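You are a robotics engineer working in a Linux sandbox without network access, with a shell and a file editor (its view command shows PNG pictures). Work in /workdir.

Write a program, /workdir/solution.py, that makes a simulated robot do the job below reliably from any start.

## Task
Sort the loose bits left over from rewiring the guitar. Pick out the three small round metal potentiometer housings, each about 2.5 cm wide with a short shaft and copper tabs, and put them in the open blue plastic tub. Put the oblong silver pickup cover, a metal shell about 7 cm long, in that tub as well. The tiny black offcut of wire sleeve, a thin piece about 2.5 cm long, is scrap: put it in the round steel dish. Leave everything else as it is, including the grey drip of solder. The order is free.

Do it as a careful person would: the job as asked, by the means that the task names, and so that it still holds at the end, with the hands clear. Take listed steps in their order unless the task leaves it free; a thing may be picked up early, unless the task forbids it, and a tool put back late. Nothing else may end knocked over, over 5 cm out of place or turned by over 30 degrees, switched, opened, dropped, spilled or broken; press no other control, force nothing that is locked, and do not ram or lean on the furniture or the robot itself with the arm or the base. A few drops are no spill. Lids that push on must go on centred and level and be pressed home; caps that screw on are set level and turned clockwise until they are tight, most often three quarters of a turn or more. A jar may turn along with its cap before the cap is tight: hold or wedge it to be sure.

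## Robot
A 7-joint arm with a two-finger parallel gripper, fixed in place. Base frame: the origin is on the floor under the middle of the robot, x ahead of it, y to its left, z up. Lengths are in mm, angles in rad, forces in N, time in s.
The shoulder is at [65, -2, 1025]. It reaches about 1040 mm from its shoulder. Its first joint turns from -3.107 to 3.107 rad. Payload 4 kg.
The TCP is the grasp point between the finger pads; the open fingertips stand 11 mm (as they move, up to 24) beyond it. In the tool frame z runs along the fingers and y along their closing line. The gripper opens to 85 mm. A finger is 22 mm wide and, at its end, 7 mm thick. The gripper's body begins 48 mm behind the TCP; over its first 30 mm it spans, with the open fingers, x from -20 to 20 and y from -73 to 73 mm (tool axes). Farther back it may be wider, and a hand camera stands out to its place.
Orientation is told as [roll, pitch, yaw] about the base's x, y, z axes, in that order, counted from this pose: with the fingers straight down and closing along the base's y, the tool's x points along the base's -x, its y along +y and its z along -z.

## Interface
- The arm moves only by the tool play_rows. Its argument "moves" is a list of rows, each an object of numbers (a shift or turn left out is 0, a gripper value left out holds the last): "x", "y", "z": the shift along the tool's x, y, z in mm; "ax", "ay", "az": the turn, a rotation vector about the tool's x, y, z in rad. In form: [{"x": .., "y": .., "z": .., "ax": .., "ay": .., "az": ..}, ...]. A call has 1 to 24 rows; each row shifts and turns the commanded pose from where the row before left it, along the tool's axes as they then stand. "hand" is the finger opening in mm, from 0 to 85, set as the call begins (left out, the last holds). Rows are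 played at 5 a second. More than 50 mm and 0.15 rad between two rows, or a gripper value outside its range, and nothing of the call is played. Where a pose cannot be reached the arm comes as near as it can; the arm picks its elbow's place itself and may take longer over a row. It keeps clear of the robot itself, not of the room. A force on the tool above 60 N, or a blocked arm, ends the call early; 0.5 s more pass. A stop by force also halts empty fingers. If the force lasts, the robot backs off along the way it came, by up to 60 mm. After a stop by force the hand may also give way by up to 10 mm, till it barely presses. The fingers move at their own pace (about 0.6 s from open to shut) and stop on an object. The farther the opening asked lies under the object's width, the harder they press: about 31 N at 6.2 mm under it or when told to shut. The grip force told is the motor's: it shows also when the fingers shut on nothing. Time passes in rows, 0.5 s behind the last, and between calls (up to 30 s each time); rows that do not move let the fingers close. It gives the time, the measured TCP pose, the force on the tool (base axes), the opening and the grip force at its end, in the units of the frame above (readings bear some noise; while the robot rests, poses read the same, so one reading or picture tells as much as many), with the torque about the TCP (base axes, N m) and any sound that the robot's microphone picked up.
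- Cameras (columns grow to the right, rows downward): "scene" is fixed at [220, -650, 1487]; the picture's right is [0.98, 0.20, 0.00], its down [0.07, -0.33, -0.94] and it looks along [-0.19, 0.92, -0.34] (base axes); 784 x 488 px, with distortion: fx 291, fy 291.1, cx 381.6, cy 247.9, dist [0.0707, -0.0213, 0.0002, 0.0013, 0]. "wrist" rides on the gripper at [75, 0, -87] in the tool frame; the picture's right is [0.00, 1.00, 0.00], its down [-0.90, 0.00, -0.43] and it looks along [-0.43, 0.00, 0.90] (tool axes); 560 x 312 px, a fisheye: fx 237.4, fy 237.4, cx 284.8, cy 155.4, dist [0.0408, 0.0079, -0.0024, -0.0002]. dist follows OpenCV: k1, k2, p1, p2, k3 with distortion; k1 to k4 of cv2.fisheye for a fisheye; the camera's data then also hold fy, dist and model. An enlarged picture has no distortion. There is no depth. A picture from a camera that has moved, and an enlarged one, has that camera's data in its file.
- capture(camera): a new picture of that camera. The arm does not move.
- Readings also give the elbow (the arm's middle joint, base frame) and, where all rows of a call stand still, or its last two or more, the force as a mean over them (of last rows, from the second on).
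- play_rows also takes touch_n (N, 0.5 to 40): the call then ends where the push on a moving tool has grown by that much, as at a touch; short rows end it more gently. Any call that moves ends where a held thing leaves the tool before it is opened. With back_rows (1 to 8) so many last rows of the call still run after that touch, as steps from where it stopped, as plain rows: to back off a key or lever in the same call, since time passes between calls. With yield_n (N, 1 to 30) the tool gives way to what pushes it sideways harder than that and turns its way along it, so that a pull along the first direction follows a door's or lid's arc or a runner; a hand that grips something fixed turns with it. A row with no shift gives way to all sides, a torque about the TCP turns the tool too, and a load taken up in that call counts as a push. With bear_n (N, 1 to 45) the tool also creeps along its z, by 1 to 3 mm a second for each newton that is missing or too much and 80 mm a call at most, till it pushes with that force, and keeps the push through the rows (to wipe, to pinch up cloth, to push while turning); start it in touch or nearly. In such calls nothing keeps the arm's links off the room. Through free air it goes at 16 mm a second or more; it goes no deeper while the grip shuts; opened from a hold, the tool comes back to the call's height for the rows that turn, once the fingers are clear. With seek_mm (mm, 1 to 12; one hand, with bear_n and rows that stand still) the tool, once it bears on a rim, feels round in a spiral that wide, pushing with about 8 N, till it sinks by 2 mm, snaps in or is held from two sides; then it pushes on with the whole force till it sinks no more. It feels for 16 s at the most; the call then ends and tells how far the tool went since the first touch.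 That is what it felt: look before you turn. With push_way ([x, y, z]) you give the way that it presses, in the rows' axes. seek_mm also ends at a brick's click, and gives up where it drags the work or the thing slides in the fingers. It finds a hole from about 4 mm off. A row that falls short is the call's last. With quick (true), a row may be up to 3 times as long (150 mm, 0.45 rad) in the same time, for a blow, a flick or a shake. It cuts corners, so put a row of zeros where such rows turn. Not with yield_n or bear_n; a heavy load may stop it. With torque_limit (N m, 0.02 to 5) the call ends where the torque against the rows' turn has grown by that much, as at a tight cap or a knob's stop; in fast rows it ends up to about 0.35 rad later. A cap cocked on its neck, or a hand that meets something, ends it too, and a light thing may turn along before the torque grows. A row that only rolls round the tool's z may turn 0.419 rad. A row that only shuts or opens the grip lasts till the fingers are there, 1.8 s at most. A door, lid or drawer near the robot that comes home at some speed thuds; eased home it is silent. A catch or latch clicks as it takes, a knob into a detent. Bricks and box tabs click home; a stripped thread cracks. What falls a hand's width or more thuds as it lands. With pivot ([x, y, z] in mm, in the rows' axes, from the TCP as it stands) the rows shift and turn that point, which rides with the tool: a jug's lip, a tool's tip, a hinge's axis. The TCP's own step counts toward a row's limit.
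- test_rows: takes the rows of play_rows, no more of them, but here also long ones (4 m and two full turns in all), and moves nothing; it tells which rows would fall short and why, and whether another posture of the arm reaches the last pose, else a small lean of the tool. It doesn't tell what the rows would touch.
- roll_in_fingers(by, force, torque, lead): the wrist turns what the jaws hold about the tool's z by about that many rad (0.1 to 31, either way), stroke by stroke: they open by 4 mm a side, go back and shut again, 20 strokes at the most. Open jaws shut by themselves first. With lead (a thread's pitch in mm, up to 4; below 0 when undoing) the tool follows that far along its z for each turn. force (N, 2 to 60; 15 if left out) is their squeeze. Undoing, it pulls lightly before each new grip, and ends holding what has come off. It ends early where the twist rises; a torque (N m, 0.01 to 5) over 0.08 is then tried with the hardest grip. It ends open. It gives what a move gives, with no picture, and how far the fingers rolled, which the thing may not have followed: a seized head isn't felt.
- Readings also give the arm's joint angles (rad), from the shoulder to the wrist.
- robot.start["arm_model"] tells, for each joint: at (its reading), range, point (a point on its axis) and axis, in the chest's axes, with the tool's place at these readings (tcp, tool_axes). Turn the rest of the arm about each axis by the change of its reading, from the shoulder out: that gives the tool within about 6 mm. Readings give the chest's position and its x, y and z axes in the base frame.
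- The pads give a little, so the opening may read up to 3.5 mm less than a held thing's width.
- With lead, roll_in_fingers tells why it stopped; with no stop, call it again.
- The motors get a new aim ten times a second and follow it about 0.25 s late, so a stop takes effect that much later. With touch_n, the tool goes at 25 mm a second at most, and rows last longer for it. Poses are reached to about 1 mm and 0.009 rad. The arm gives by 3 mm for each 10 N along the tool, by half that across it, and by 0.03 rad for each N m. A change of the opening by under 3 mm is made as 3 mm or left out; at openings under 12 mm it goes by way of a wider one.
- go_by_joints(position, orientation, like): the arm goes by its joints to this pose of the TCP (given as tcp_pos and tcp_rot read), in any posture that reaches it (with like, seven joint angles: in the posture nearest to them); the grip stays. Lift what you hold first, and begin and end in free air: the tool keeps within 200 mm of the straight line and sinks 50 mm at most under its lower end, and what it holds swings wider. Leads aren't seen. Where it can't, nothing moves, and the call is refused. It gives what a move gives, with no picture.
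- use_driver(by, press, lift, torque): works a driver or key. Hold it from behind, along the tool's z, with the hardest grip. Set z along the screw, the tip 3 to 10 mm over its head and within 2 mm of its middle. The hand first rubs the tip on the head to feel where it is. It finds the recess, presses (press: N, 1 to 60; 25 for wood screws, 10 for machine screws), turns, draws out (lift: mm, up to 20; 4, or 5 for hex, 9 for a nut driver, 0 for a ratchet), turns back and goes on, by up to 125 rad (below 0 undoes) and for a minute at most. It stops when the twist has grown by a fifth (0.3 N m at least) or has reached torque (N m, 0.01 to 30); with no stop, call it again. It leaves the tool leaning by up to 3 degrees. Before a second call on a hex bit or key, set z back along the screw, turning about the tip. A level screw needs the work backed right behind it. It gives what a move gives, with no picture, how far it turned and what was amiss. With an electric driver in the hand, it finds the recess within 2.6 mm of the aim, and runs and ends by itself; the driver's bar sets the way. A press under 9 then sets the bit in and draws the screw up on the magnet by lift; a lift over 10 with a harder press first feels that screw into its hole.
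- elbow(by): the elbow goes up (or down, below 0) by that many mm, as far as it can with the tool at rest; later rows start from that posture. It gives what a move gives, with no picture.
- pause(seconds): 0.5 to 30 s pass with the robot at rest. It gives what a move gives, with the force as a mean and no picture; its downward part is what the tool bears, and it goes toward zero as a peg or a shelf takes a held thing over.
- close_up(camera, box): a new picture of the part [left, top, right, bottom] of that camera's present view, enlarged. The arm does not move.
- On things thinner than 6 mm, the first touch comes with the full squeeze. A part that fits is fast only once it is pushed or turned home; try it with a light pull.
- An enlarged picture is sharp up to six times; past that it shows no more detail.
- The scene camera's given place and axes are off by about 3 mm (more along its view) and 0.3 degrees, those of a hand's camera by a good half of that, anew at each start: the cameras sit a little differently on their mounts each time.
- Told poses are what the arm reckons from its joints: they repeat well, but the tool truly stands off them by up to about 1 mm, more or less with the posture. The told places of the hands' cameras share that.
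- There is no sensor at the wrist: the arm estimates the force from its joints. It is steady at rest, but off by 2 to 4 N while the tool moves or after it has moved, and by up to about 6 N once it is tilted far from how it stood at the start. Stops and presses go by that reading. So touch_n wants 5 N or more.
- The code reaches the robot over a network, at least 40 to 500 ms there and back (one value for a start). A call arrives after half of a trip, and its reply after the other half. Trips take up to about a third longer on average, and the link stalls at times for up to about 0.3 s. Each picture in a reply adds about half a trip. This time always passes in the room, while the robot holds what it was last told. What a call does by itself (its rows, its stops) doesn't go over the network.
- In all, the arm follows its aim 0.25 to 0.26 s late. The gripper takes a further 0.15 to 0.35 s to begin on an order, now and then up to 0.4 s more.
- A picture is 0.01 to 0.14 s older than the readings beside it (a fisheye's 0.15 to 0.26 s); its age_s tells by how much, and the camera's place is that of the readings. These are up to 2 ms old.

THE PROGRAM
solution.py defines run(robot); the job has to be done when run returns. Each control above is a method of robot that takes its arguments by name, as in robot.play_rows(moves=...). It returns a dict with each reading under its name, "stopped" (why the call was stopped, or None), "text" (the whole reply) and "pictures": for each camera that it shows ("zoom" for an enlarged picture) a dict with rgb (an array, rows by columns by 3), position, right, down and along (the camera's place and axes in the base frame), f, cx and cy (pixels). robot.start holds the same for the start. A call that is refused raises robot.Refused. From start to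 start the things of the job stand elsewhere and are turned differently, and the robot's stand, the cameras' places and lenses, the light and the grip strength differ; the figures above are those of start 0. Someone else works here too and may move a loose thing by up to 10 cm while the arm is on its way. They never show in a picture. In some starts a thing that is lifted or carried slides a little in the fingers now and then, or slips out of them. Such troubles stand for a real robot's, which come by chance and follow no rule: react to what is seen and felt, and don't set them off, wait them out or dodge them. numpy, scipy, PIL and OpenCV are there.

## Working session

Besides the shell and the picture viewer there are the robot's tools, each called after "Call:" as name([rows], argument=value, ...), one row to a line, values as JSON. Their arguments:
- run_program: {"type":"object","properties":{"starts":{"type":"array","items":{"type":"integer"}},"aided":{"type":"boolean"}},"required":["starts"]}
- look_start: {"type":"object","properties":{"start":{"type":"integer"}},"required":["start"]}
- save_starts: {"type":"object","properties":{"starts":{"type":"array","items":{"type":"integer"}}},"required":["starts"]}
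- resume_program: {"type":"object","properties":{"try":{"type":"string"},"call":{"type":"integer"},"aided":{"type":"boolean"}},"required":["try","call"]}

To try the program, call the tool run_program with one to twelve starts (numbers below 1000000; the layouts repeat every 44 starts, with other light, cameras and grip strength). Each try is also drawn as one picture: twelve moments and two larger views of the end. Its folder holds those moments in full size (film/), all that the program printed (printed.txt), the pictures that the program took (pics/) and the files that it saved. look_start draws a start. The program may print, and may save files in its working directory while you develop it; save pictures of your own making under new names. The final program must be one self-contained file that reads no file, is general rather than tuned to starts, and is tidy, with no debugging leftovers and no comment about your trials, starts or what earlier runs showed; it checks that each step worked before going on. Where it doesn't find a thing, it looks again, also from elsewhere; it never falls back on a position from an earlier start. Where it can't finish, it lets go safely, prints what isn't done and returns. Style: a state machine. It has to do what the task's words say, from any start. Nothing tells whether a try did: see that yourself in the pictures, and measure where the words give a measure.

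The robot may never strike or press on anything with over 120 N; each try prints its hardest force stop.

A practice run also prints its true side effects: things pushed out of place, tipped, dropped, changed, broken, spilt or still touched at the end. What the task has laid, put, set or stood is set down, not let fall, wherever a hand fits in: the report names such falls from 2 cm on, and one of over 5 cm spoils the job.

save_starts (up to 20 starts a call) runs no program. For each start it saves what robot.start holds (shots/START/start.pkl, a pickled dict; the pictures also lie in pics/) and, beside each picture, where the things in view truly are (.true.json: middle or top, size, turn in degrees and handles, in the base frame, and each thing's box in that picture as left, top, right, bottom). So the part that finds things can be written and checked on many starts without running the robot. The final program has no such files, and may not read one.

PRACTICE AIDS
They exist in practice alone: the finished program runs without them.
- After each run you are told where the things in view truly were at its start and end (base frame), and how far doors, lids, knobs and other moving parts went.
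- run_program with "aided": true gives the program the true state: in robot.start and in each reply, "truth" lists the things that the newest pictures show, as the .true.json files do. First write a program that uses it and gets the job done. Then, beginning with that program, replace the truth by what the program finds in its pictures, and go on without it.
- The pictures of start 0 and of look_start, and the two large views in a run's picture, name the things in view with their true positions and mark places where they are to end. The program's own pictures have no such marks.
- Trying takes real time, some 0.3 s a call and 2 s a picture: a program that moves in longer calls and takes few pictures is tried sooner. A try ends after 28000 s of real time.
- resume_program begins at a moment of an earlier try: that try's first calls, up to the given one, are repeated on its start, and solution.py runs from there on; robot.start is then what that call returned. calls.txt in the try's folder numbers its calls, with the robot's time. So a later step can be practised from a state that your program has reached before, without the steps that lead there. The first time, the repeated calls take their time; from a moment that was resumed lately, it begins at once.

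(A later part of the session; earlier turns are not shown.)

```bash
cd /workdir && ls && cat dev.py && wc -l parts/* && cat parts/10_head.py parts/20_view.py
```

```text
built.py
dev.py
hand.py
m1.png
m2.png
parts
pics
probe_lib.py
runs
seg0.py
shots
solution.py
start0
t1.py
t2.py
t3.py
t4.py
t5.py
tab.py
import glob,pickle,cv2,numpy as np
src=''.join(open(f).read() for f in sorted(glob.glob('/workdir/parts/*.py')))
open('/workdir/built.py','w').write(src)
from built import *
STARTS=[1,3,5,10,13,16,19,21,30]
def load(s):
    o,t,tops=pickle.load(open(f'/workdir/runs/006_start{s}/survey.pkl','rb'))
    return o,t,tops
def overlay(v):
    im=v.picture['rgb'][...,::-1].copy()
    im[v.odd>1]=(im[v.odd>1]*0.5+[0,0,120]).astype(np.uint8);im[~v.valid]=(im[~v.valid]*0.5+[100,0,0]).astype(np.uint8)
    return im
  142 parts/10_head.py
  100 parts/20_view.py
  261 parts/30_find.py
  189 parts/40_plan.py
  110 parts/50_arm.py
  221 parts/60_job.py
 1023 total
"""Sorts the loose bits on the bench: three pots and the pickup cover go in the
blue tub, the sleeve offcut goes in the steel dish.

Lengths are in mm, angles in rad. All seeing is done with the wrist camera:
whatever does not have the colour of the bench's cloth is a thing.
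"""
from dataclasses import dataclass, field

import cv2
import numpy as np
from scipy import ndimage, optimize
from scipy.spatial import cKDTree
from scipy.spatial.transform import Rotation


@dataclass(frozen=True)
class Kind:
    name: str
    count: int
    home: str
    length: float
    width: float
    top: float      # height of the face that shows from above
    height: float


POT = Kind("potentiometer housing", 3, "tub", 23.5, 23.5, 10, 21)
COVER = Kind("pickup cover", 1, "tub", 66, 29, 14, 16)
OFFCUT = Kind("sleeve offcut", 1, "dish", 22, 4, 2, 4)
KINDS = (COVER, POT, OFFCUT)

UP = np.array([0.0, 0.0, 1.0])
TOOL_DOWN = np.diag([-1.0, 1.0, -1.0])
CAMERA_TILT = 0.445
WRIST_LENGTH = 310          # from the TCP back to the wrist's centre


def heading(angle):
    return np.array([np.cos(angle), np.sin(angle)])


def bearing(vector):
    return float(np.arctan2(vector[1], vector[0]))


def wrap(angle, period=2 * np.pi):
    return (angle + period / 2) % period - period / 2


def disc(diameter):
    size = int(round(diameter)) | 1
    return cv2.getStructuringElement(cv2.MORPH_ELLIPSE, (size, size))


# ---------------------------------------------------------------- the hand
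#
# A pose is six numbers: the TCP's place, the hand's yaw (not wrapped, so that it tells how
# the wrist is wound) and its lean, the level vector by which the fingers point off plumb.

def pose_of(place, yaw, lean=(0, 0)):
    return np.array([*place, yaw, *lean], float)


def axes_of(poses):
    poses = np.asarray(poses)
    zero = np.zeros(poses.shape[:-1])
    lean = Rotation.from_rotvec(np.stack([poses[..., 5], -poses[..., 4], zero], -1))
    yaw = Rotation.from_rotvec(np.stack([zero, zero, poses[..., 3]], -1))
    return (lean * yaw).as_matrix() @ TOOL_DOWN


def to_base(poses, points):
    """Points of the tool frame in the base frame, for one pose or for each of many."""
    return np.asarray(poses)[..., None, :3] + points @ np.swapaxes(axes_of(poses), -1, -2)


def drawn_back(poses, distance):
    moved = np.array(poses, float)
    moved[..., :3] -= distance * axes_of(poses)[..., 2]
    return moved


def shifted(pose, shift):
    return pose + np.array([*shift, 0, 0, 0])


def interpolate(waypoints, step, turn=0.14):
    """Poses along straight legs, no farther apart than `step` and `turn`."""
    poses = [waypoints[0]]
    for a, b in zip(waypoints, waypoints[1:]):
        change = b - a
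        parts = max(np.linalg.norm(change[:3]) / step, (abs(change[3]) + np.linalg.norm(change[4:])) / turn)
        poses += list(np.linspace(a, b, int(np.ceil(parts)) + 1)[1:])
    return np.array(poses)


def tip_reach(opening):
    """How far the fingertips stand beyond the TCP; they swing on an arc."""
    sine = 0.644 - (85 - opening) / 114.3
    return 11 + 57.15 * (np.sqrt(1 - sine ** 2) - 0.765)


def finger_parts(opening):
    """The parts of both fingers, each as (half width in x, four corners in y and z)."""
    h, e = opening / 2, tip_reach(opening)
    joint = -66 - 0.3 * opening
    one = [(11, [(h, e), (h + 7, e), (h + 7, e - 40), (h, e - 40)]),
           (10, [(h + 7, e - 5), (h + 15, e - 6), (h + 15, e - 40), (h + 7, e - 40)]),
           (14, [(h + 15, e - 39), (h + 33, e - 46), (h + 33, e - 58), (h + 15, e - 58)]),
           (18, [(h + 33, e - 48), (70, joint), (52, joint - 8), (h + 18, e - 56)]),
           (19, [(h, e - 42), (h + 15, e - 42), (22, -80), (5, -80)])]
    return [(half, np.array(corners, float) * [side, 1]) for half, corners in one for side in (-1, 1)]


def part_points(half, corners, spacing):
    """Points that fill a part given as by finger_parts."""
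    def steps(length):
        return np.linspace(0, 1, int(np.ceil(length / spacing)) + 1)
    a, b, c, d = corners
    x, s, t = (g.reshape(-1, 1) for g in np.meshgrid(
        steps(2 * half), steps(np.linalg.norm(b - a)), steps(np.linalg.norm(d - a))))
    return np.hstack([(2 * x - 1) * half, (a + (b - a) * s) * (1 - t) + (d + (c - d) * s) * t])


PALM = (20, np.array([(-20, -48), (20, -48), (43, -85), (-43, -85)], float))


def box_points(low, high, spacing):
    axes = [np.linspace(a, b, int(np.ceil((b - a) / spacing)) + 1) for a, b in zip(low, high)]
    return np.stack(np.meshgrid(*axes), -1).reshape(-1, 3)


def hand_points(opening, spacing=14):
    """The shape of fingers, palm, cameras and wrist as points in the tool frame."""
    points = [part_points(*part, spacing) for part in finger_parts(opening) + [PALM]]
    for low, high in (((50, -14, -125), (97, 14, -86)), ((36, -51, -165), (78, 51, -143)),
                      ((-55, -18, -124), (-31, 18, -85))):
        points.append(box_points(low, high, 2 * spacing))
    ring = [(*(42 * heading(a)), z) for a in np.arange(8) * np.pi / 4 for z in range(-350, -90, 25)]
    return np.vstack(points + [ring])


# ---------------------------------------------------------------- pictures

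class Grid:
    """A square patch of a level plane; rows run along y, columns along x."""

    def __init__(self, middle, half, cell):
        self.cell = cell
        self.origin = np.asarray(middle, float) - half
        self.size = int(2 * half / cell) + 1
        steps = np.arange(self.size) * cell
        self.xy = np.stack(np.meshgrid(steps, steps), -1) + self.origin

    def place(self, pixel):
        return self.origin + np.asarray(pixel, float) * self.cell

    def read(self, layer, xy):
        index = np.clip(np.rint((xy - self.origin) / self.cell).astype(int), 0, self.size - 1)
        return layer[index[..., 1], index[..., 0]]


def project(camera, points):
    """The pixels of points in the base frame; far off the picture for those behind the lens."""
    axes = np.array([camera["right"], camera["down"], camera["along"]], float)
    local = (np.asarray(points, float) - camera["position"]) @ axes.T
    side, depth = local[..., :2], local[..., 2:]
    if camera.get("model") == "fisheye":
        radius = np.maximum(np.linalg.norm(side, axis=-1, keepdims=True), 1e-9)
        angle = np.arctan2(radius, depth)
        scale = angle * np.polyval([*camera["dist"][::-1], 1], angle ** 2) / radius
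    else:
        scale = 1 / np.maximum(depth, 1e-3)
    pixels = side * scale * camera["f"] + [camera["cx"], camera["cy"]]
    return np.where(depth > 5, pixels, -1e5).astype(np.float32)


class View:
    """A wrist picture, with its colours told relative to those of the cloth."""

    def __init__(self, picture, pose, opening, cloth=None):
        self.picture = picture
        self.eye = np.asarray(picture["position"], float)
        rgb = cv2.GaussianBlur(picture["rgb"].astype(np.float32), (0, 0), 0.8)
        red, green, blue = np.log(rgb + 6).transpose(2, 0, 1)
        warm, tint, light = red - blue, green - (red + blue) / 2, np.log(rgb.mean(2) + 6)
        self.valid = self._free_of_hand(pose, opening)
        self.cloth = cloth if cloth is not None else self._commonest(warm[self.valid & (light > 4)])
        plain = self.valid & (abs(warm - self.cloth) < 0.08) & (light > 3.7)
        if plain.mean() < 0.02:
            plain = self.valid
        else:
            self.cloth = float(np.median(warm[plain]))
        self.warm = warm - self.cloth
        self.tint = tint - np.median(tint[plain])
        self.light = light - self._local_mean(light, plain)
        # 0 on the cloth, over 1 on a thing
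        self.odd = np.maximum.reduce([-self.warm / 0.14, self.warm / 0.4, abs(self.tint) / 0.09,
                                      -self.light / 0.55, self.light / 0.5]).astype(np.float32)

    @staticmethod
    def _commonest(values):
        counts, edges = np.histogram(values, np.arange(-0.3, 1.0, 0.01))
        return float(edges[np.argmax(ndimage.gaussian_filter1d(counts.astype(float), 2))] + 0.005)

    @staticmethod
    def _local_mean(layer, where):
        def smooth(image):
            return cv2.blur(cv2.blur(image.astype(np.float32), (41, 41)), (41, 41))
        return (smooth(layer * where) + 0.01 * np.median(layer[where])) / (smooth(where) + 0.01)

    def _free_of_hand(self, pose, opening):
        rows, columns = self.picture["rgb"].shape[:2]
        hidden = np.zeros((rows, columns), np.uint8)
        for part in finger_parts(opening) + [PALM]:
            pixels = self.project(to_base(pose, part_points(*part, 10)))
            pixels = np.clip(pixels[pixels[:, 0] > -1e4], -4000, 4000).astype(np.int32)
            if len(pixels) > 2:
                cv2.fillConvexPoly(hidden, cv2.convexHull(pixels), 1)
        hidden = cv2.dilate(hidden, disc(self.picture["f"] * 0.04))
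        if self.picture.get("model") == "fisheye":
            v, u = np.ogrid[:rows, :columns]
            hidden[np.hypot(u - self.picture["cx"], v - self.picture["cy"]) > 1.1 * self.picture["f"]] = 1
        return hidden == 0

    def project(self, points):
        return project(self.picture, points)

    def lay(self, grid, z, *layers):
        """Layers of the picture as they lie on the plane at height z; first, where it is seen."""
        pixels = self.project(np.dstack([grid.xy, np.full(grid.xy.shape[:2], z)]))
        laid = [cv2.remap(np.float32(layer), pixels, None, cv2.INTER_LINEAR) for layer in (self.valid, *layers)]
        return [laid[0] > 0.99] + laid[1:]

    def aim(self, z):
        """Where the middle of the picture falls on the plane at height z."""
        rows, columns = self.picture["rgb"].shape[:2]
        offset = (np.array([columns, rows]) / 2 - [self.picture["cx"], self.picture["cy"]]) / self.picture["f"]
        ray = np.array([*offset, 1]) @ np.array([self.picture[axis] for axis in ("right", "down", "along")])
        return (self.eye + ray * (z - self.eye[2]) / ray[2])[:2]
```

```bash
cd /workdir && cat parts/30_find.py
```

```text
# ---------------------------------------------------------------- finding things

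def bench_level(first, second):
    """The height of the plane on which the cloth's weave agrees in two pictures."""
    def agreement(z):
        grid = Grid((first.aim(z) + second.aim(z)) / 2, 180, 2)
        (seen_a, a, odd_a), (seen_b, b, odd_b) = (v.lay(grid, z, v.light, v.odd) for v in (first, second))
        both = seen_a & seen_b & (odd_a < 1) & (odd_b < 1)
        if both.sum() < 2000:
            return -1.0
        a, b = (np.clip(w - cv2.blur(w, (9, 9)), -0.1, 0.1)[both] for w in (a, b))
        return float(np.corrcoef(a, b)[0, 1])

    coarse = max(np.arange(first.eye[2] - 600, first.eye[2] - 250, 4), key=agreement)
    fine = max(np.arange(coarse - 4, coarse + 4, 0.5), key=agreement)
    return float(fine), agreement(fine)


def blobs(mask, least, most):
    """The connected parts of a mask whose cell count is in range, as (rows, columns)."""
    count, labels, stats, _ = cv2.connectedComponentsWithStats(mask.astype(np.uint8))
    for label in range(1, count):
        left, top, width, height, area = stats[label]
        if least <= area <= most:
            rows, columns = np.nonzero(labels[top:top + height, left:left + width] == label)
            yield rows + top, columns + left


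def solid(mask, hole, neck):
    """A mask with holes of up to `hole` cells filled and parts thinner than `neck` cut off."""
    mask = mask.astype(np.uint8)
    for cells in list(blobs(mask == 0, 1, hole)):
        mask[cells] = 1
    return cv2.morphologyEx(mask, cv2.MORPH_OPEN, disc(neck), borderValue=0) > 0


def oblong(points):
    """Middle, direction of the long side, length and width of the box round some points."""
    middle, (length, width), degrees = cv2.minAreaRect(np.float32(points))
    if length < width:
        length, width, degrees = width, length, degrees + 90
    return np.array(middle), np.radians(degrees), length, width


@dataclass
class Sighting:
    kind: Kind
    xy: np.ndarray
    angle: float        # of the long side, or of a pot's tabs
    misfit: float       # under 1 for a thing that lies as it should, under 2 for a tumbled one
    eye: np.ndarray
    outline: np.ndarray


def find_bits(view, kind, level, middle, half):
    """All that looks like a bit of that kind within `half` of a point on the given level."""
    grid = Grid(middle, half, 0.5 if half <= 150 else 0.8)
    z, area = level + kind.top, grid.cell ** 2
    seen, warm, light, tint, odd = view.lay(grid, z, view.warm, view.light, view.tint, view.odd)
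    near_unseen = cv2.dilate(np.uint8(~seen), disc(3), borderType=cv2.BORDER_CONSTANT, borderValue=1) > 0
    if kind is OFFCUT:
        masks = [seen & (light < limit) for limit in (-0.45, -0.7)]
    else:
        metal = seen & (warm > -0.65) & ((warm < -0.14) | (light < -0.55) | (light > 0.5))
        masks = [solid(metal, 150 / area, neck / grid.cell) for neck in (10, 17)]
    size = kind.length * kind.width / area
    found = []
    for cells in (cells for mask in masks for cells in blobs(mask, 0.3 * size, 2 * size)):
        if near_unseen[cells].any() or abs(np.median(tint[cells])) > 0.09 or np.median(warm[cells]) < -0.65:
            continue
        points = grid.xy[cells]
        xy, angle, length, width = oblong(points)
        parallax = (xy - view.eye[:2]) * kind.top / (view.eye[2] - z)
        if kind is POT:
            angle = bearing(parallax)
        # The sides that face the camera may or may not show; the far edges are the top's own.
        errors, xy = [], np.zeros(2)
        for axis, known in ((heading(angle), kind.length), (heading(angle + np.pi / 2), kind.width)):
            along, slant = points @ axis, parallax @ axis
            excess = np.ptp(along) + grid.cell - known
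            side = np.clip(excess, 0, abs(slant))
            xy += axis * ((along.min() + along.max()) / 2 + np.sign(slant) * side / 2)
            errors.append(abs(excess - side) / (2 + 0.1 * known))
        fullness = len(points) * area / max(cv2.contourArea(cv2.convexHull(np.float32(points))), 1)
        misfit = max(*errors, (1 - fullness) / 0.15)
        if misfit >= 2:
            continue
        offsets = Grid((0, 0), 20, 1).xy
        if kind is POT:
            radius = np.linalg.norm(offsets, axis=-1)
            copper = np.clip(grid.read(warm, xy + offsets) - 0.08, 0, 0.2) * grid.read(seen, xy + offsets) * (radius < 20)
            angle = bearing((offsets * (copper * (radius > 12))[..., None]).sum((0, 1)))
            misfit = max(misfit, 2.5 - copper.sum())
        elif kind is COVER:
            misfit = max(misfit, -np.median(light[cells]) / 0.5)
        else:
            # Unlike a stretch of cable, the offcut has bare cloth beyond both of its ends.
            along, across = offsets @ heading(angle), abs(offsets @ heading(angle + np.pi / 2))
            around = grid.read(odd, xy + offsets)
            ends = [around[(across < 6) & (abs(along - end) < 2.5)] for end in (-16.5, 16.5)]
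            misfit = max(misfit, *(np.percentile(end, 90) / 0.6 for end in ends),
                         np.mean(around[(abs(along) < 12) & (abs(across - 7) < 2.5)] > 1) / 0.25)
        if misfit < 2:
            found.append(Sighting(kind, xy, angle, misfit, view.eye, points))
    found.sort(key=lambda s: s.misfit)
    return [s for i, s in enumerate(found) if all(np.linalg.norm(s.xy - t.xy) > 10 for t in found[:i])]


def height_error(sightings, level):
    """How far over its supposed height the rays to a bit cross; None if they are too alike to tell."""
    places = np.array([s.xy for s in sightings])
    slopes = np.array([(s.eye[:2] - s.xy) / (s.eye[2] - level) for s in sightings])
    places, slopes = places - places.mean(0), slopes - slopes.mean(0)
    spread = (slopes ** 2).sum()
    return float(-(places * slopes).sum() / spread) if spread > 0.02 else None


@dataclass
class Vessel:
    """An open container with a rim in the form of a rounded box."""
    name: str
    length: float
    width: float
    corner: float
    height: float
    taper: float        # how far the foot stands in from the rim
    floor: float
    xy: np.ndarray = None
    angle: float = 0.0
    contents: list = field(default_factory=list)    # outlines, in the vessel's own axes

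    @property
    def rise(self):
        """How far over the floor a load is brought in."""
        return self.height + 15

    def axes(self):
        return np.array([heading(self.angle), heading(self.angle + np.pi / 2)])

    def contents_points(self):
        return np.vstack([np.zeros((0, 2)), *self.contents]) @ self.axes() + self.xy

    def outline(self, xy, angle, inset):
        turns = np.linspace(0, 2 * np.pi, 48, endpoint=False) + 0.01
        unit = np.stack([np.cos(turns), np.sin(turns)], 1)
        core = np.array([self.length, self.width]) / 2 - self.corner
        local = np.sign(unit) * core + unit * (self.corner - inset)
        return xy + local @ np.array([heading(angle), heading(angle + np.pi / 2)])

    def beyond_rim(self, xy):
        """Level distance of points from the rim's outline: negative inside."""
        local = (xy - self.xy) @ self.axes().T
        over = abs(local) - (np.array([self.length, self.width]) / 2 - self.corner)
        return np.linalg.norm(np.maximum(over, 0), axis=-1) + np.minimum(over.max(-1), 0) - self.corner

    def wall_distance(self, points, level):
        rise = points[..., 2] - level
        inset = self.taper * np.clip(1 - rise / self.height, 0, 1) + 2
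        sideways = abs(self.beyond_rim(points[..., :2]) + inset) - 2
        return np.where(rise > self.height, np.hypot(np.maximum(sideways, 0), rise - self.height), sideways)


def find_vessel(view, vessel, level, middle, half):
    """The best fit of a vessel's silhouette to a blob of its colour: (overlap, xy, angle) or None."""
    grid = Grid(middle, half, 1.5)
    rim, area = level + vessel.height, grid.cell ** 2
    seen, warm, tint, odd = view.lay(grid, rim, view.warm, view.tint, view.odd)
    if vessel.name == "tub":
        mask = (warm < -0.6) & (tint < 0.12)
    else:
        mask = (odd > 0.8) & (warm > -0.6) & (abs(tint) < 0.09)
    shrink = (view.eye[2] - rim) / (view.eye[2] - level)

    def silhouette(pose):
        foot = vessel.outline(pose[:2], pose[2] / 60, vessel.taper)
        points = np.vstack([vessel.outline(pose[:2], pose[2] / 60, 0), view.eye[:2] + (foot - view.eye[:2]) * shrink])
        image = np.zeros(seen.shape, np.uint8)
        cv2.fillConvexPoly(image, cv2.convexHull(np.int32((points - grid.origin) / grid.cell * 16)), 1, shift=4)
        return image > 0

    best, size = None, vessel.length * vessel.width / area
    for cells in blobs(solid(mask & seen, 0.3 * size, 26 / grid.cell), 0.3 * size, 1.6 * size):
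        hull = np.zeros(seen.shape, np.uint8)
        cv2.fillConvexPoly(hull, cv2.convexHull(np.int32(np.stack(cells[::-1], 1))), 1)
        blob = (hull > 0) & seen

        def mismatch(pose):
            shape = silhouette(pose) & seen
            return -np.count_nonzero(shape & blob) / np.count_nonzero(shape | blob)

        xy, angle, _, _ = oblong(grid.xy[cells])
        for turn in (0, np.pi / 2) if vessel.length > vessel.width else (0,):
            start = np.array([*xy, (angle + turn) * 60])
            fit = optimize.minimize(mismatch, start, method="Nelder-Mead", options={
                "initial_simplex": start + np.vstack([np.zeros(3), 12 * np.eye(3)]), "xatol": 0.3, "fatol": 1e-3})
            shape = silhouette(fit.x)
            overhang = ndimage.distance_transform_edt(~shape)[blob].max() * grid.cell
            fits = -fit.fun > 0.88 and overhang < 7 and np.count_nonzero(shape & seen) > 0.5 * size
            if fits and (best is None or -fit.fun > best[0]):
                best = (-fit.fun, fit.x[:2], fit.x[2] / 60)
    return best


def stereo_points(first, second, level):
    """Points on the things that stand over the bench, from two pictures a step apart along x."""
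    grid = Grid(second.eye[:2], 480, 1.5)
    seen, images = [], []
    for view in (first, second):
        valid, *channels = view.lay(grid, level, *view.picture["rgb"].transpose(2, 0, 1))
        seen.append(valid)
        images.append(np.uint8(255 * (np.dstack(channels) / 255) ** 0.7))
    matcher = cv2.StereoSGBM_create(minDisparity=-24, numDisparities=80, blockSize=5, P1=400, P2=2400,
                                    disp12MaxDiff=1, uniquenessRatio=15, speckleWindowSize=150, speckleRange=1)
    shift = matcher.compute(*images) / 16
    rows, columns = np.nonzero(seen[0] & (shift > 0))
    shift = shift[rows, columns]
    good = seen[1][rows, np.maximum(columns - np.rint(shift).astype(int), 0)]
    share = shift * grid.cell / (shift * grid.cell + second.eye[0] - first.eye[0])
    on_bench = np.column_stack([grid.xy[rows, columns], np.full(len(rows), level)])
    return (on_bench + share[:, None] * (first.eye - on_bench))[good]


class Room:
    """What stands over the bench, in cells: found by stereo, cleared where bare cloth shows through."""
    CELL = 8
    LOWEST, TALLEST = 28, 250

    def __init__(self, level):
        self.level = level
        self.origin = np.array([80.0, -480.0, level])
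        self.hits = np.zeros((130, 170, 50), np.int32)
        self.distance = np.full(self.hits.shape, 1000, np.float32)
        self.views = []

    def add(self, first, second):
        points = stereo_points(first, second, self.level)
        rise = points[:, 2] - self.level
        index = np.rint((points[(rise > self.LOWEST) & (rise < self.TALLEST)] - self.origin) / self.CELL).astype(int)
        np.add.at(self.hits, tuple(index[((index >= 0) & (index < self.hits.shape)).all(1)].T), 1)
        self.views += [first, second]

    def settle(self, vessels):
        """Turns the hits into distances. The vessels are left out: their shapes are known."""
        taken = self.hits >= 6
        points = np.argwhere(taken) * self.CELL + self.origin
        denials = sum(2 * (vessel.beyond_rim(points[:, :2]) < 25) for vessel in vessels)
        for view in self.views:
            bare = cv2.erode(np.uint8(view.valid & (view.odd < 0.7)), disc(7), borderValue=0)
            denials += ndimage.map_coordinates(bare, view.project(points).T[::-1], order=0)
        taken[taken] = denials < 2
        labels, _ = ndimage.label(taken, np.ones((3, 3, 3)))
        taken &= np.bincount(labels.ravel())[labels] >= 30
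        if taken.any():
            self.distance = ndimage.distance_transform_edt(~taken).astype(np.float32) * self.CELL

    def clearance(self, points):
        index = np.moveaxis((points - self.origin) / self.CELL, -1, 0)
        above = np.maximum(index[2] - self.hits.shape[2], 0) * self.CELL
        return ndimage.map_coordinates(self.distance, index, order=1, mode="nearest") + above
```

```bash
cd /workdir && cat parts/40_plan.py parts/50_arm.py
```

```text
# ---------------------------------------------------------------- planning

APPROACH = 65               # length of the straight way in to a grasp
FINGER_GAP = 1.0            # what is left under the fingertips at a grasp


def lack(have, want):
    """0 where there is as much as wanted, 1 where there is none, and more below that."""
    return np.maximum(1 - have / want, 0) ** 2


class Planner:
    """Chooses grasps, set-downs and paths that are within reach and keep the hand clear."""

    def __init__(self, shoulder, room, vessels):
        self.shoulder, self.room, self.vessels, self.level = shoulder, room, vessels, room.level

    def reach_cost(self, poses):
        stretch = np.linalg.norm(drawn_back(poses, WRIST_LENGTH)[..., :3] - self.shoulder, axis=-1)
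        return 3 * lack(725 - stretch, 30) + 1000 * (stretch > 727)

    def crowding(self, points):
        """The cost of a hand at these points. Tall things get a wide berth: thin parts don't show."""
        wanted = np.interp(points[..., 2] - self.level, (110, 170), (25, 90))
        cost = 40 * lack(self.room.clearance(points) - 4, wanted).max(-1)
        for vessel in self.vessels:
            cost += 30 * lack(vessel.wall_distance(points, self.level).min(-1), 10)
        return cost

    def stances(self, xy, closing, pitches, rolls=(0,)):
        """Poses at the origin that close along a direction, both ways round, with their pitch and roll."""
        azimuth = bearing(xy - self.shoulder[:2])
        for side in (-1, 1):
            winding = wrap(closing + side * np.pi / 2 - azimuth + np.pi) - np.pi
            if winding > -5.1:
                yaw = azimuth + winding
                for pitch in pitches:
                    for roll in rolls:
                        lean = -pitch * heading(yaw) + roll * heading(yaw + np.pi / 2)
                        yield pose_of((0, 0, 0), yaw, lean), pitch, roll

    def grasps(self, bit, view, floor):
        """Ways to take a bit, the best first."""
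        kind = bit.kind
        across = bit.angle + np.pi / 2
        if kind is POT:
            ways = [(across + turn, kind.width, 3 * np.sin(turn) ** 2) for turn in np.arange(12) * np.pi / 12]
        elif kind is COVER:
            ways = [(across, kind.width, 0), (bit.angle, kind.length, 5)]
        else:
            ways = [(across + turn, kind.width, 15 * turn ** 2) for turn in (0, -0.2, 0.2, -0.4, 0.4)]
            ways.append((bit.angle, kind.length, 5))
        grid, room_around = self._room_around(bit, view)
        pitches = np.arange(-3, 7) * 0.125
        options = []
        for closing, width, way_cost in ways:
            for spare, spare_cost in ((13, 0), (8, 2)):
                opening = width + spare + kind.length * abs(np.sin(closing - across)) * (width == OFFCUT.width)
                stances = list(self.stances(bit.xy, closing, pitches, (0, -0.08, 0.08) if kind is COVER else (0,)))
                poses, pitch, roll = (np.array(column) for column in zip(*stances))
                poses[:, :3] = np.array([*bit.xy, floor]) - self._contact(poses, kind, opening)
                fingers = to_base(poses, np.vstack([part_points(*part, 4) for part in finger_parts(opening)[:4]]))
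                around = np.where(fingers[..., 2] < floor + 22, grid.read(room_around, fingers[..., :2]), 99)
                cost = (way_cost + spare_cost + 8 * pitch ** 2 + 300 * roll ** 2
                        + 8 * np.maximum(abs(CAMERA_TILT - pitch) - 0.3, 0) + 30 * lack(around.min(-1), 7))
                for back in (0, APPROACH):
                    there = drawn_back(poses, back)
                    cost += self.reach_cost(there) + self.crowding(to_base(there, hand_points(opening))) / 2
                options += [Grasp(c, bit, p, t, width, opening) for c, p, t in zip(cost, poses, pitch)]
        return sorted((option for option in options if option.cost < 500), key=lambda option: option.cost)

    @staticmethod
    def _contact(poses, kind, opening):
        """From the TCP: the middle of the pads' part that meets the bit, at the height of their lowest corner."""
        tip = tip_reach(opening)
        origin = np.hstack([np.zeros((len(poses), 3)), poses[:, 3:]])
        pad = to_base(origin, box_points((-11, 0, tip - 20), (11, 0, tip), 1))
        weight = (pad[..., 2:] < pad[..., 2:].min(1, keepdims=True) + max(kind.top - 2, 3)).astype(float)
        contact = (pad * weight).sum(1) / weight.sum(1)
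        half = opening / 2 + 7
        contact[:, 2] = to_base(origin, box_points((-11, -half, tip), (11, half, tip), 200))[..., 2].min(1)
        return contact

    def _room_around(self, bit, view):
        """A map of how far each spot near a bit is from other things on the bench."""
        grid = Grid(bit.xy, 90, 1)
        seen, odd = view.lay(grid, self.level + 4, view.odd)
        own = np.zeros(seen.shape, np.uint8)
        cv2.fillConvexPoly(own, cv2.convexHull(np.int32(np.rint(bit.outline - grid.origin))), 1)
        if bit.kind is POT:
            own[np.linalg.norm(grid.xy - bit.xy - 13 * heading(bit.angle), axis=-1) < 7] = 1
        others = seen & (odd > 1) & (cv2.dilate(own, disc(9)) == 0)
        others = cv2.morphologyEx(np.uint8(others), cv2.MORPH_OPEN, np.ones((2, 2), np.uint8)) > 0
        if not others.any():
            return grid, np.full(seen.shape, 99.0)
        return grid, ndimage.distance_transform_edt(~others) - ndimage.distance_transform_edt(others)

    def set_downs(self, load, vessel, now, more_to_come):
        """Poses that stand the load on the vessel's floor, the best first."""
        steps = np.arange(-42, 43, 6)
        spots = np.stack(np.meshgrid(steps, steps), -1).reshape(-1, 2) @ vessel.axes() + vessel.xy
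        spots = spots[vessel.beyond_rim(spots) < -load.kind.width / 2 - 8]
        hand = hand_points(load.release_opening)
        hand = np.vstack([hand[hand[:, 2] > -130], load.points])
        contents = vessel.contents_points()
        floor = self.level + vessel.floor
        options = []
        for closing in vessel.angle + np.arange(12) * np.pi / 12:
            for stance, pitch, _ in self.stances(vessel.xy, closing, sorted({load.pitch, load.pitch / 2, 0, 0.2, 0.4})):
                shape = to_base(stance, hand)
                lowest = shape[:, 2].min()
                offset = np.append(to_base(stance, load.points).mean(0)[:2], lowest)
                places = np.column_stack([spots, np.full(len(spots), floor)]) - offset
                poses = np.hstack([places, np.tile(stance[3:], (len(spots), 1))])
                points = places[:, None] + shape[shape[:, 2] < lowest + vessel.height + 15]
                walls = vessel.wall_distance(points, self.level).min(-1)
                cost = (30 * lack(walls, 10) + 2 * lack(walls, 40) + 30 * (pitch - load.pitch) ** 2
                        + 0.3 * abs(stance[3] - now[3]) + 4 * max(abs(CAMERA_TILT - pitch) - 0.45, 0)
                        - 0.08 * min(more_to_come, 1) * np.linalg.norm(spots - vessel.xy, axis=1)
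                        + self.reach_cost(poses) + self.reach_cost(shifted(poses, vessel.rise * UP)))
                if len(contents):
                    low = places[:, None, :2] + shape[shape[:, 2] < lowest + 20, :2]
                    cost += 12 * lack(cKDTree(contents).query(low)[0].min(-1) - 2, 7)
                options += [(c, p) for c, p, w in zip(cost, poses, walls) if w > 2 and c < 500]
        return [pose for _, pose in sorted(options, key=lambda option: option[0])]

    def paths(self, start, goal, opening, load=None):
        """Lists of waypoints from one pose to another, the best first. A load is carried low."""
        hand = hand_points(opening, 25)
        if load is not None:
            hand = np.vstack([hand, load.points[::5]])
        avoid = [vessel for vessel in self.vessels if load is not None and vessel.name != load.kind.home]
        options = []
        for waypoints in self._routes(start, goal):
            poses = interpolate(waypoints, 30, 0.25)
            cost = self.reach_cost(poses).max() + np.linalg.norm(np.diff(poses[:, :3], axis=0), axis=1).sum() / 150
            if cost > 500:
                continue
            points = to_base(poses, hand)
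            crowding = self.crowding(points) + 40 * lack(points[..., 2].min(-1) - self.level, 30)
            cost += crowding.max() + crowding.sum() / 5
            if load is not None:
                cost += (poses[:, 2].max() - max(start[2], goal[2])) / 10
                cost += sum(10 * lack(vessel.beyond_rim(poses[:, :2]).min(), 40) for vessel in avoid)
            options.append((cost, waypoints))
        return [waypoints[1:] for _, waypoints in sorted(options, key=lambda option: option[0])]

    @staticmethod
    def _routes(start, goal):
        yield [start, goal]
        top = max(start[2], goal[2])
        for z in (top, top + 60, top + 160):
            for dx in (-140, -70, 0, 70):
                for dy in (-80, 0, 80):
                    for share in (0, 0.5, 1):
                        via = start + share * (goal - start)
                        via[:3] = *((start[:2] + goal[:2]) / 2 + (dx, dy)), z
                        yield [start, via, goal]
                        if start[2] < z - 5:
                            yield [start, shifted(start, min(z - start[2], 60) * UP), via, goal]


@dataclass
class Grasp:
    cost: float
    bit: Sighting
    pose: np.ndarray    # with the fingertips on the bench
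    pitch: float
    width: float
    opening: float


class Load:
    """A bit in the fingers, as points in the tool frame."""

    def __init__(self, grasp, pose, floor):
        bit, self.kind, self.pitch = grasp.bit, grasp.bit.kind, grasp.pitch
        self.width, self.release_opening = grasp.width, max(grasp.width + 7, 14)
        turns = np.arange(16) * np.pi / 8
        if self.kind is POT:
            outline = np.stack([np.cos(turns), np.sin(turns)], 1) * (12 + 6 * (np.cos(turns) > 0.8))[:, None]
        else:
            half = np.array([self.kind.length, self.kind.width, 0]) / 2
            outline = box_points(-half, half, 8)[:, :2]
        outline = bit.xy + outline @ np.array([heading(bit.angle), heading(bit.angle + np.pi / 2)])
        points = np.vstack([np.column_stack([outline, np.full(len(outline), floor + z)]) for z in (0, self.kind.top)])
        self.points = (points - pose[:3]) @ axes_of(pose)


# ---------------------------------------------------------------- the arm

class Arm:
    """Moves the hand through poses and takes pictures with it."""
    HOME = pose_of((450, 100, 1060), -2.889, CAMERA_TILT * heading(0.253))
    HOME_JOINTS = [-1.204, 0.379, -1.829, 1.953, 0.641, 0.923, -0.611]

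    def __init__(self, robot):
        self.robot, self.readings, self.yaw = robot, robot.start, 0.0
        self.cloth = None
        self.shoulder = np.array([*robot.start["arm_model"]["point"][0][:2], 0]) + robot.start["chest position"]
        self.camera = robot.start["pictures"]["wrist"]
        axes = axes_of(self.pose)
        self.mount = {name: np.asarray(self.camera[name]) @ axes for name in ("right", "down", "along")}
        self.eye = (self.camera["position"] - self.pose[:3]) @ axes

    @property
    def pose(self):
        axes = Rotation.from_euler("xyz", self.readings["tcp_rot"]).as_matrix() @ TOOL_DOWN
        lean = np.arccos(np.clip(-axes[2, 2], -1, 1)) * heading(bearing(axes[:2, 2]))
        upright = axes_of(pose_of((0, 0, 0), 0, lean)).T @ axes
        yaw = self.yaw + wrap(-bearing(upright[:2, 0]) - self.yaw)
        return pose_of(self.readings["tcp_pos"], yaw, lean)

    @property
    def opening(self):
        return float(np.clip(self.readings["finger_gap"], 0, 85))

    @staticmethod
    def _rows(poses):
        axes = axes_of(poses)
        shifts = np.einsum("nij,ni->nj", axes[:-1], np.diff(poses[:, :3], axis=0))
        turns = Rotation.from_matrix(np.swapaxes(axes[:-1], 1, 2) @ axes[1:]).as_rotvec()
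        return [dict(zip(("x", "y", "z", "ax", "ay", "az"), row)) for row in np.hstack([shifts, turns]).tolist()]

    def can_follow(self, waypoints):
        poses = interpolate([self.pose, *waypoints], 30)
        if len(poses) < 2:
            return True
        poses = poses[np.unique(np.rint(np.linspace(0, len(poses) - 1, 25)).astype(int))]
        reply = self.robot.test_rows(moves=self._rows(poses))
        if reply.get("would fall short", "none") != "none": log("test", reply["text"])
        return "fall short: row" not in reply["text"]

    def follow(self, waypoints, step=40, **options):
        """Goes through the waypoints; tells whether the hand got to the last one."""
        poses = interpolate([self.pose, *waypoints], step)
        poses = np.vstack([poses, poses[-1]])
        for first in range(0, len(poses) - 1, 23):
            chunk = np.vstack([self.pose, poses[first + 1:first + 24]])
            chunk = interpolate(chunk, 49, 0.149) if len(chunk) > 2 else chunk
            rows = self._rows(chunk) if len(chunk) > 1 else []
            self.readings = self.robot.play_rows(moves=(rows + [{}])[:24], **options)
            self.yaw = chunk[np.argmin(np.linalg.norm((chunk - self.pose)[:, :3], axis=1)
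                                       + 50 * abs(wrap(chunk[:, 3] - self.pose[3]))), 3]
            if self.readings["stopped"]:
                log("stopped", self.readings["stopped"], self.pose.round(2), self.readings["wrist_force"])
                return False
        error = self.pose - waypoints[-1]
        if np.linalg.norm(error[:3]) > 3: log("short", error.round(2), self.readings["joint angles"])
        return np.linalg.norm(error[:3]) < 6 and np.linalg.norm(error[3:]) < 0.06

    def set_fingers(self, opening):
        self.readings = self.robot.play_rows(moves=[{}] * 5, hand=float(opening))

    def go_home(self):
        """Takes the working posture: camera looking down, elbow swung out to the right.

        Leads hang from the ceiling on the left. With its elbow out the arm curves round them,
        and a hand that starts over there is drawn in before it swings across.
        """
        azimuth = bearing(self.pose[:2] - self.shoulder[:2])
        if azimuth > 0.7 and self.pose[2] > self.HOME[2] - 60:
            self.follow([pose_of((*(self.shoulder[:2] + 190 * heading(a)), 1100), min(self.yaw, a - 0.8))
                         for a in np.linspace(azimuth, 0.3, 4)])
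        angles = Rotation.from_matrix(axes_of(self.HOME) @ TOOL_DOWN).as_euler("xyz")
        self.readings = self.robot.go_by_joints(
            position=self.HOME[:3].tolist(), orientation=angles.tolist(), like=self.HOME_JOINTS)
        self.yaw = self.HOME[3]
        return not self.readings["stopped"]

    def overview(self, xy):
        """The pose at the survey height from which the camera looks straight down, with its TCP over xy."""
        offset = np.asarray(xy, float) - self.shoulder[:2]
        azimuth, radius = bearing(offset), np.clip(np.linalg.norm(offset), 330, 725)
        place = self.shoulder[:2] + radius * heading(azimuth)
        return pose_of((*place, self.HOME[2]), azimuth - np.pi, CAMERA_TILT * heading(azimuth))

    def look(self, box=None):
        if box is None:
            picture = self.robot.capture(camera="wrist")["pictures"]["wrist"]
        else:
            picture = self.robot.close_up(camera="wrist", box=box)["pictures"]["zoom"]
        view = View(picture, self.pose, self.opening, self.cloth)
        record(picture, self.pose, self.opening, self.cloth)
        if self.cloth is None:
            self.cloth = view.cloth
        return view

    def look_at(self, point, half):
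        """An enlarged picture of what lies within about `half` of a point."""
        axes = axes_of(self.pose)
        camera = dict(self.camera, position=self.pose[:3] + axes @ self.eye,
                      **{name: axes @ axis for name, axis in self.mount.items()})
        rows, columns = camera["rgb"].shape[:2]
        reach = int(min(camera["f"] * np.arctan2(half, np.linalg.norm(point - camera["position"])), rows / 2 - 1))
        u, v = np.clip(project(camera, point), reach, [columns - reach, rows - reach]).astype(int).tolist()
        return self.look([u - reach, v - reach, u + reach, v + reach])
```

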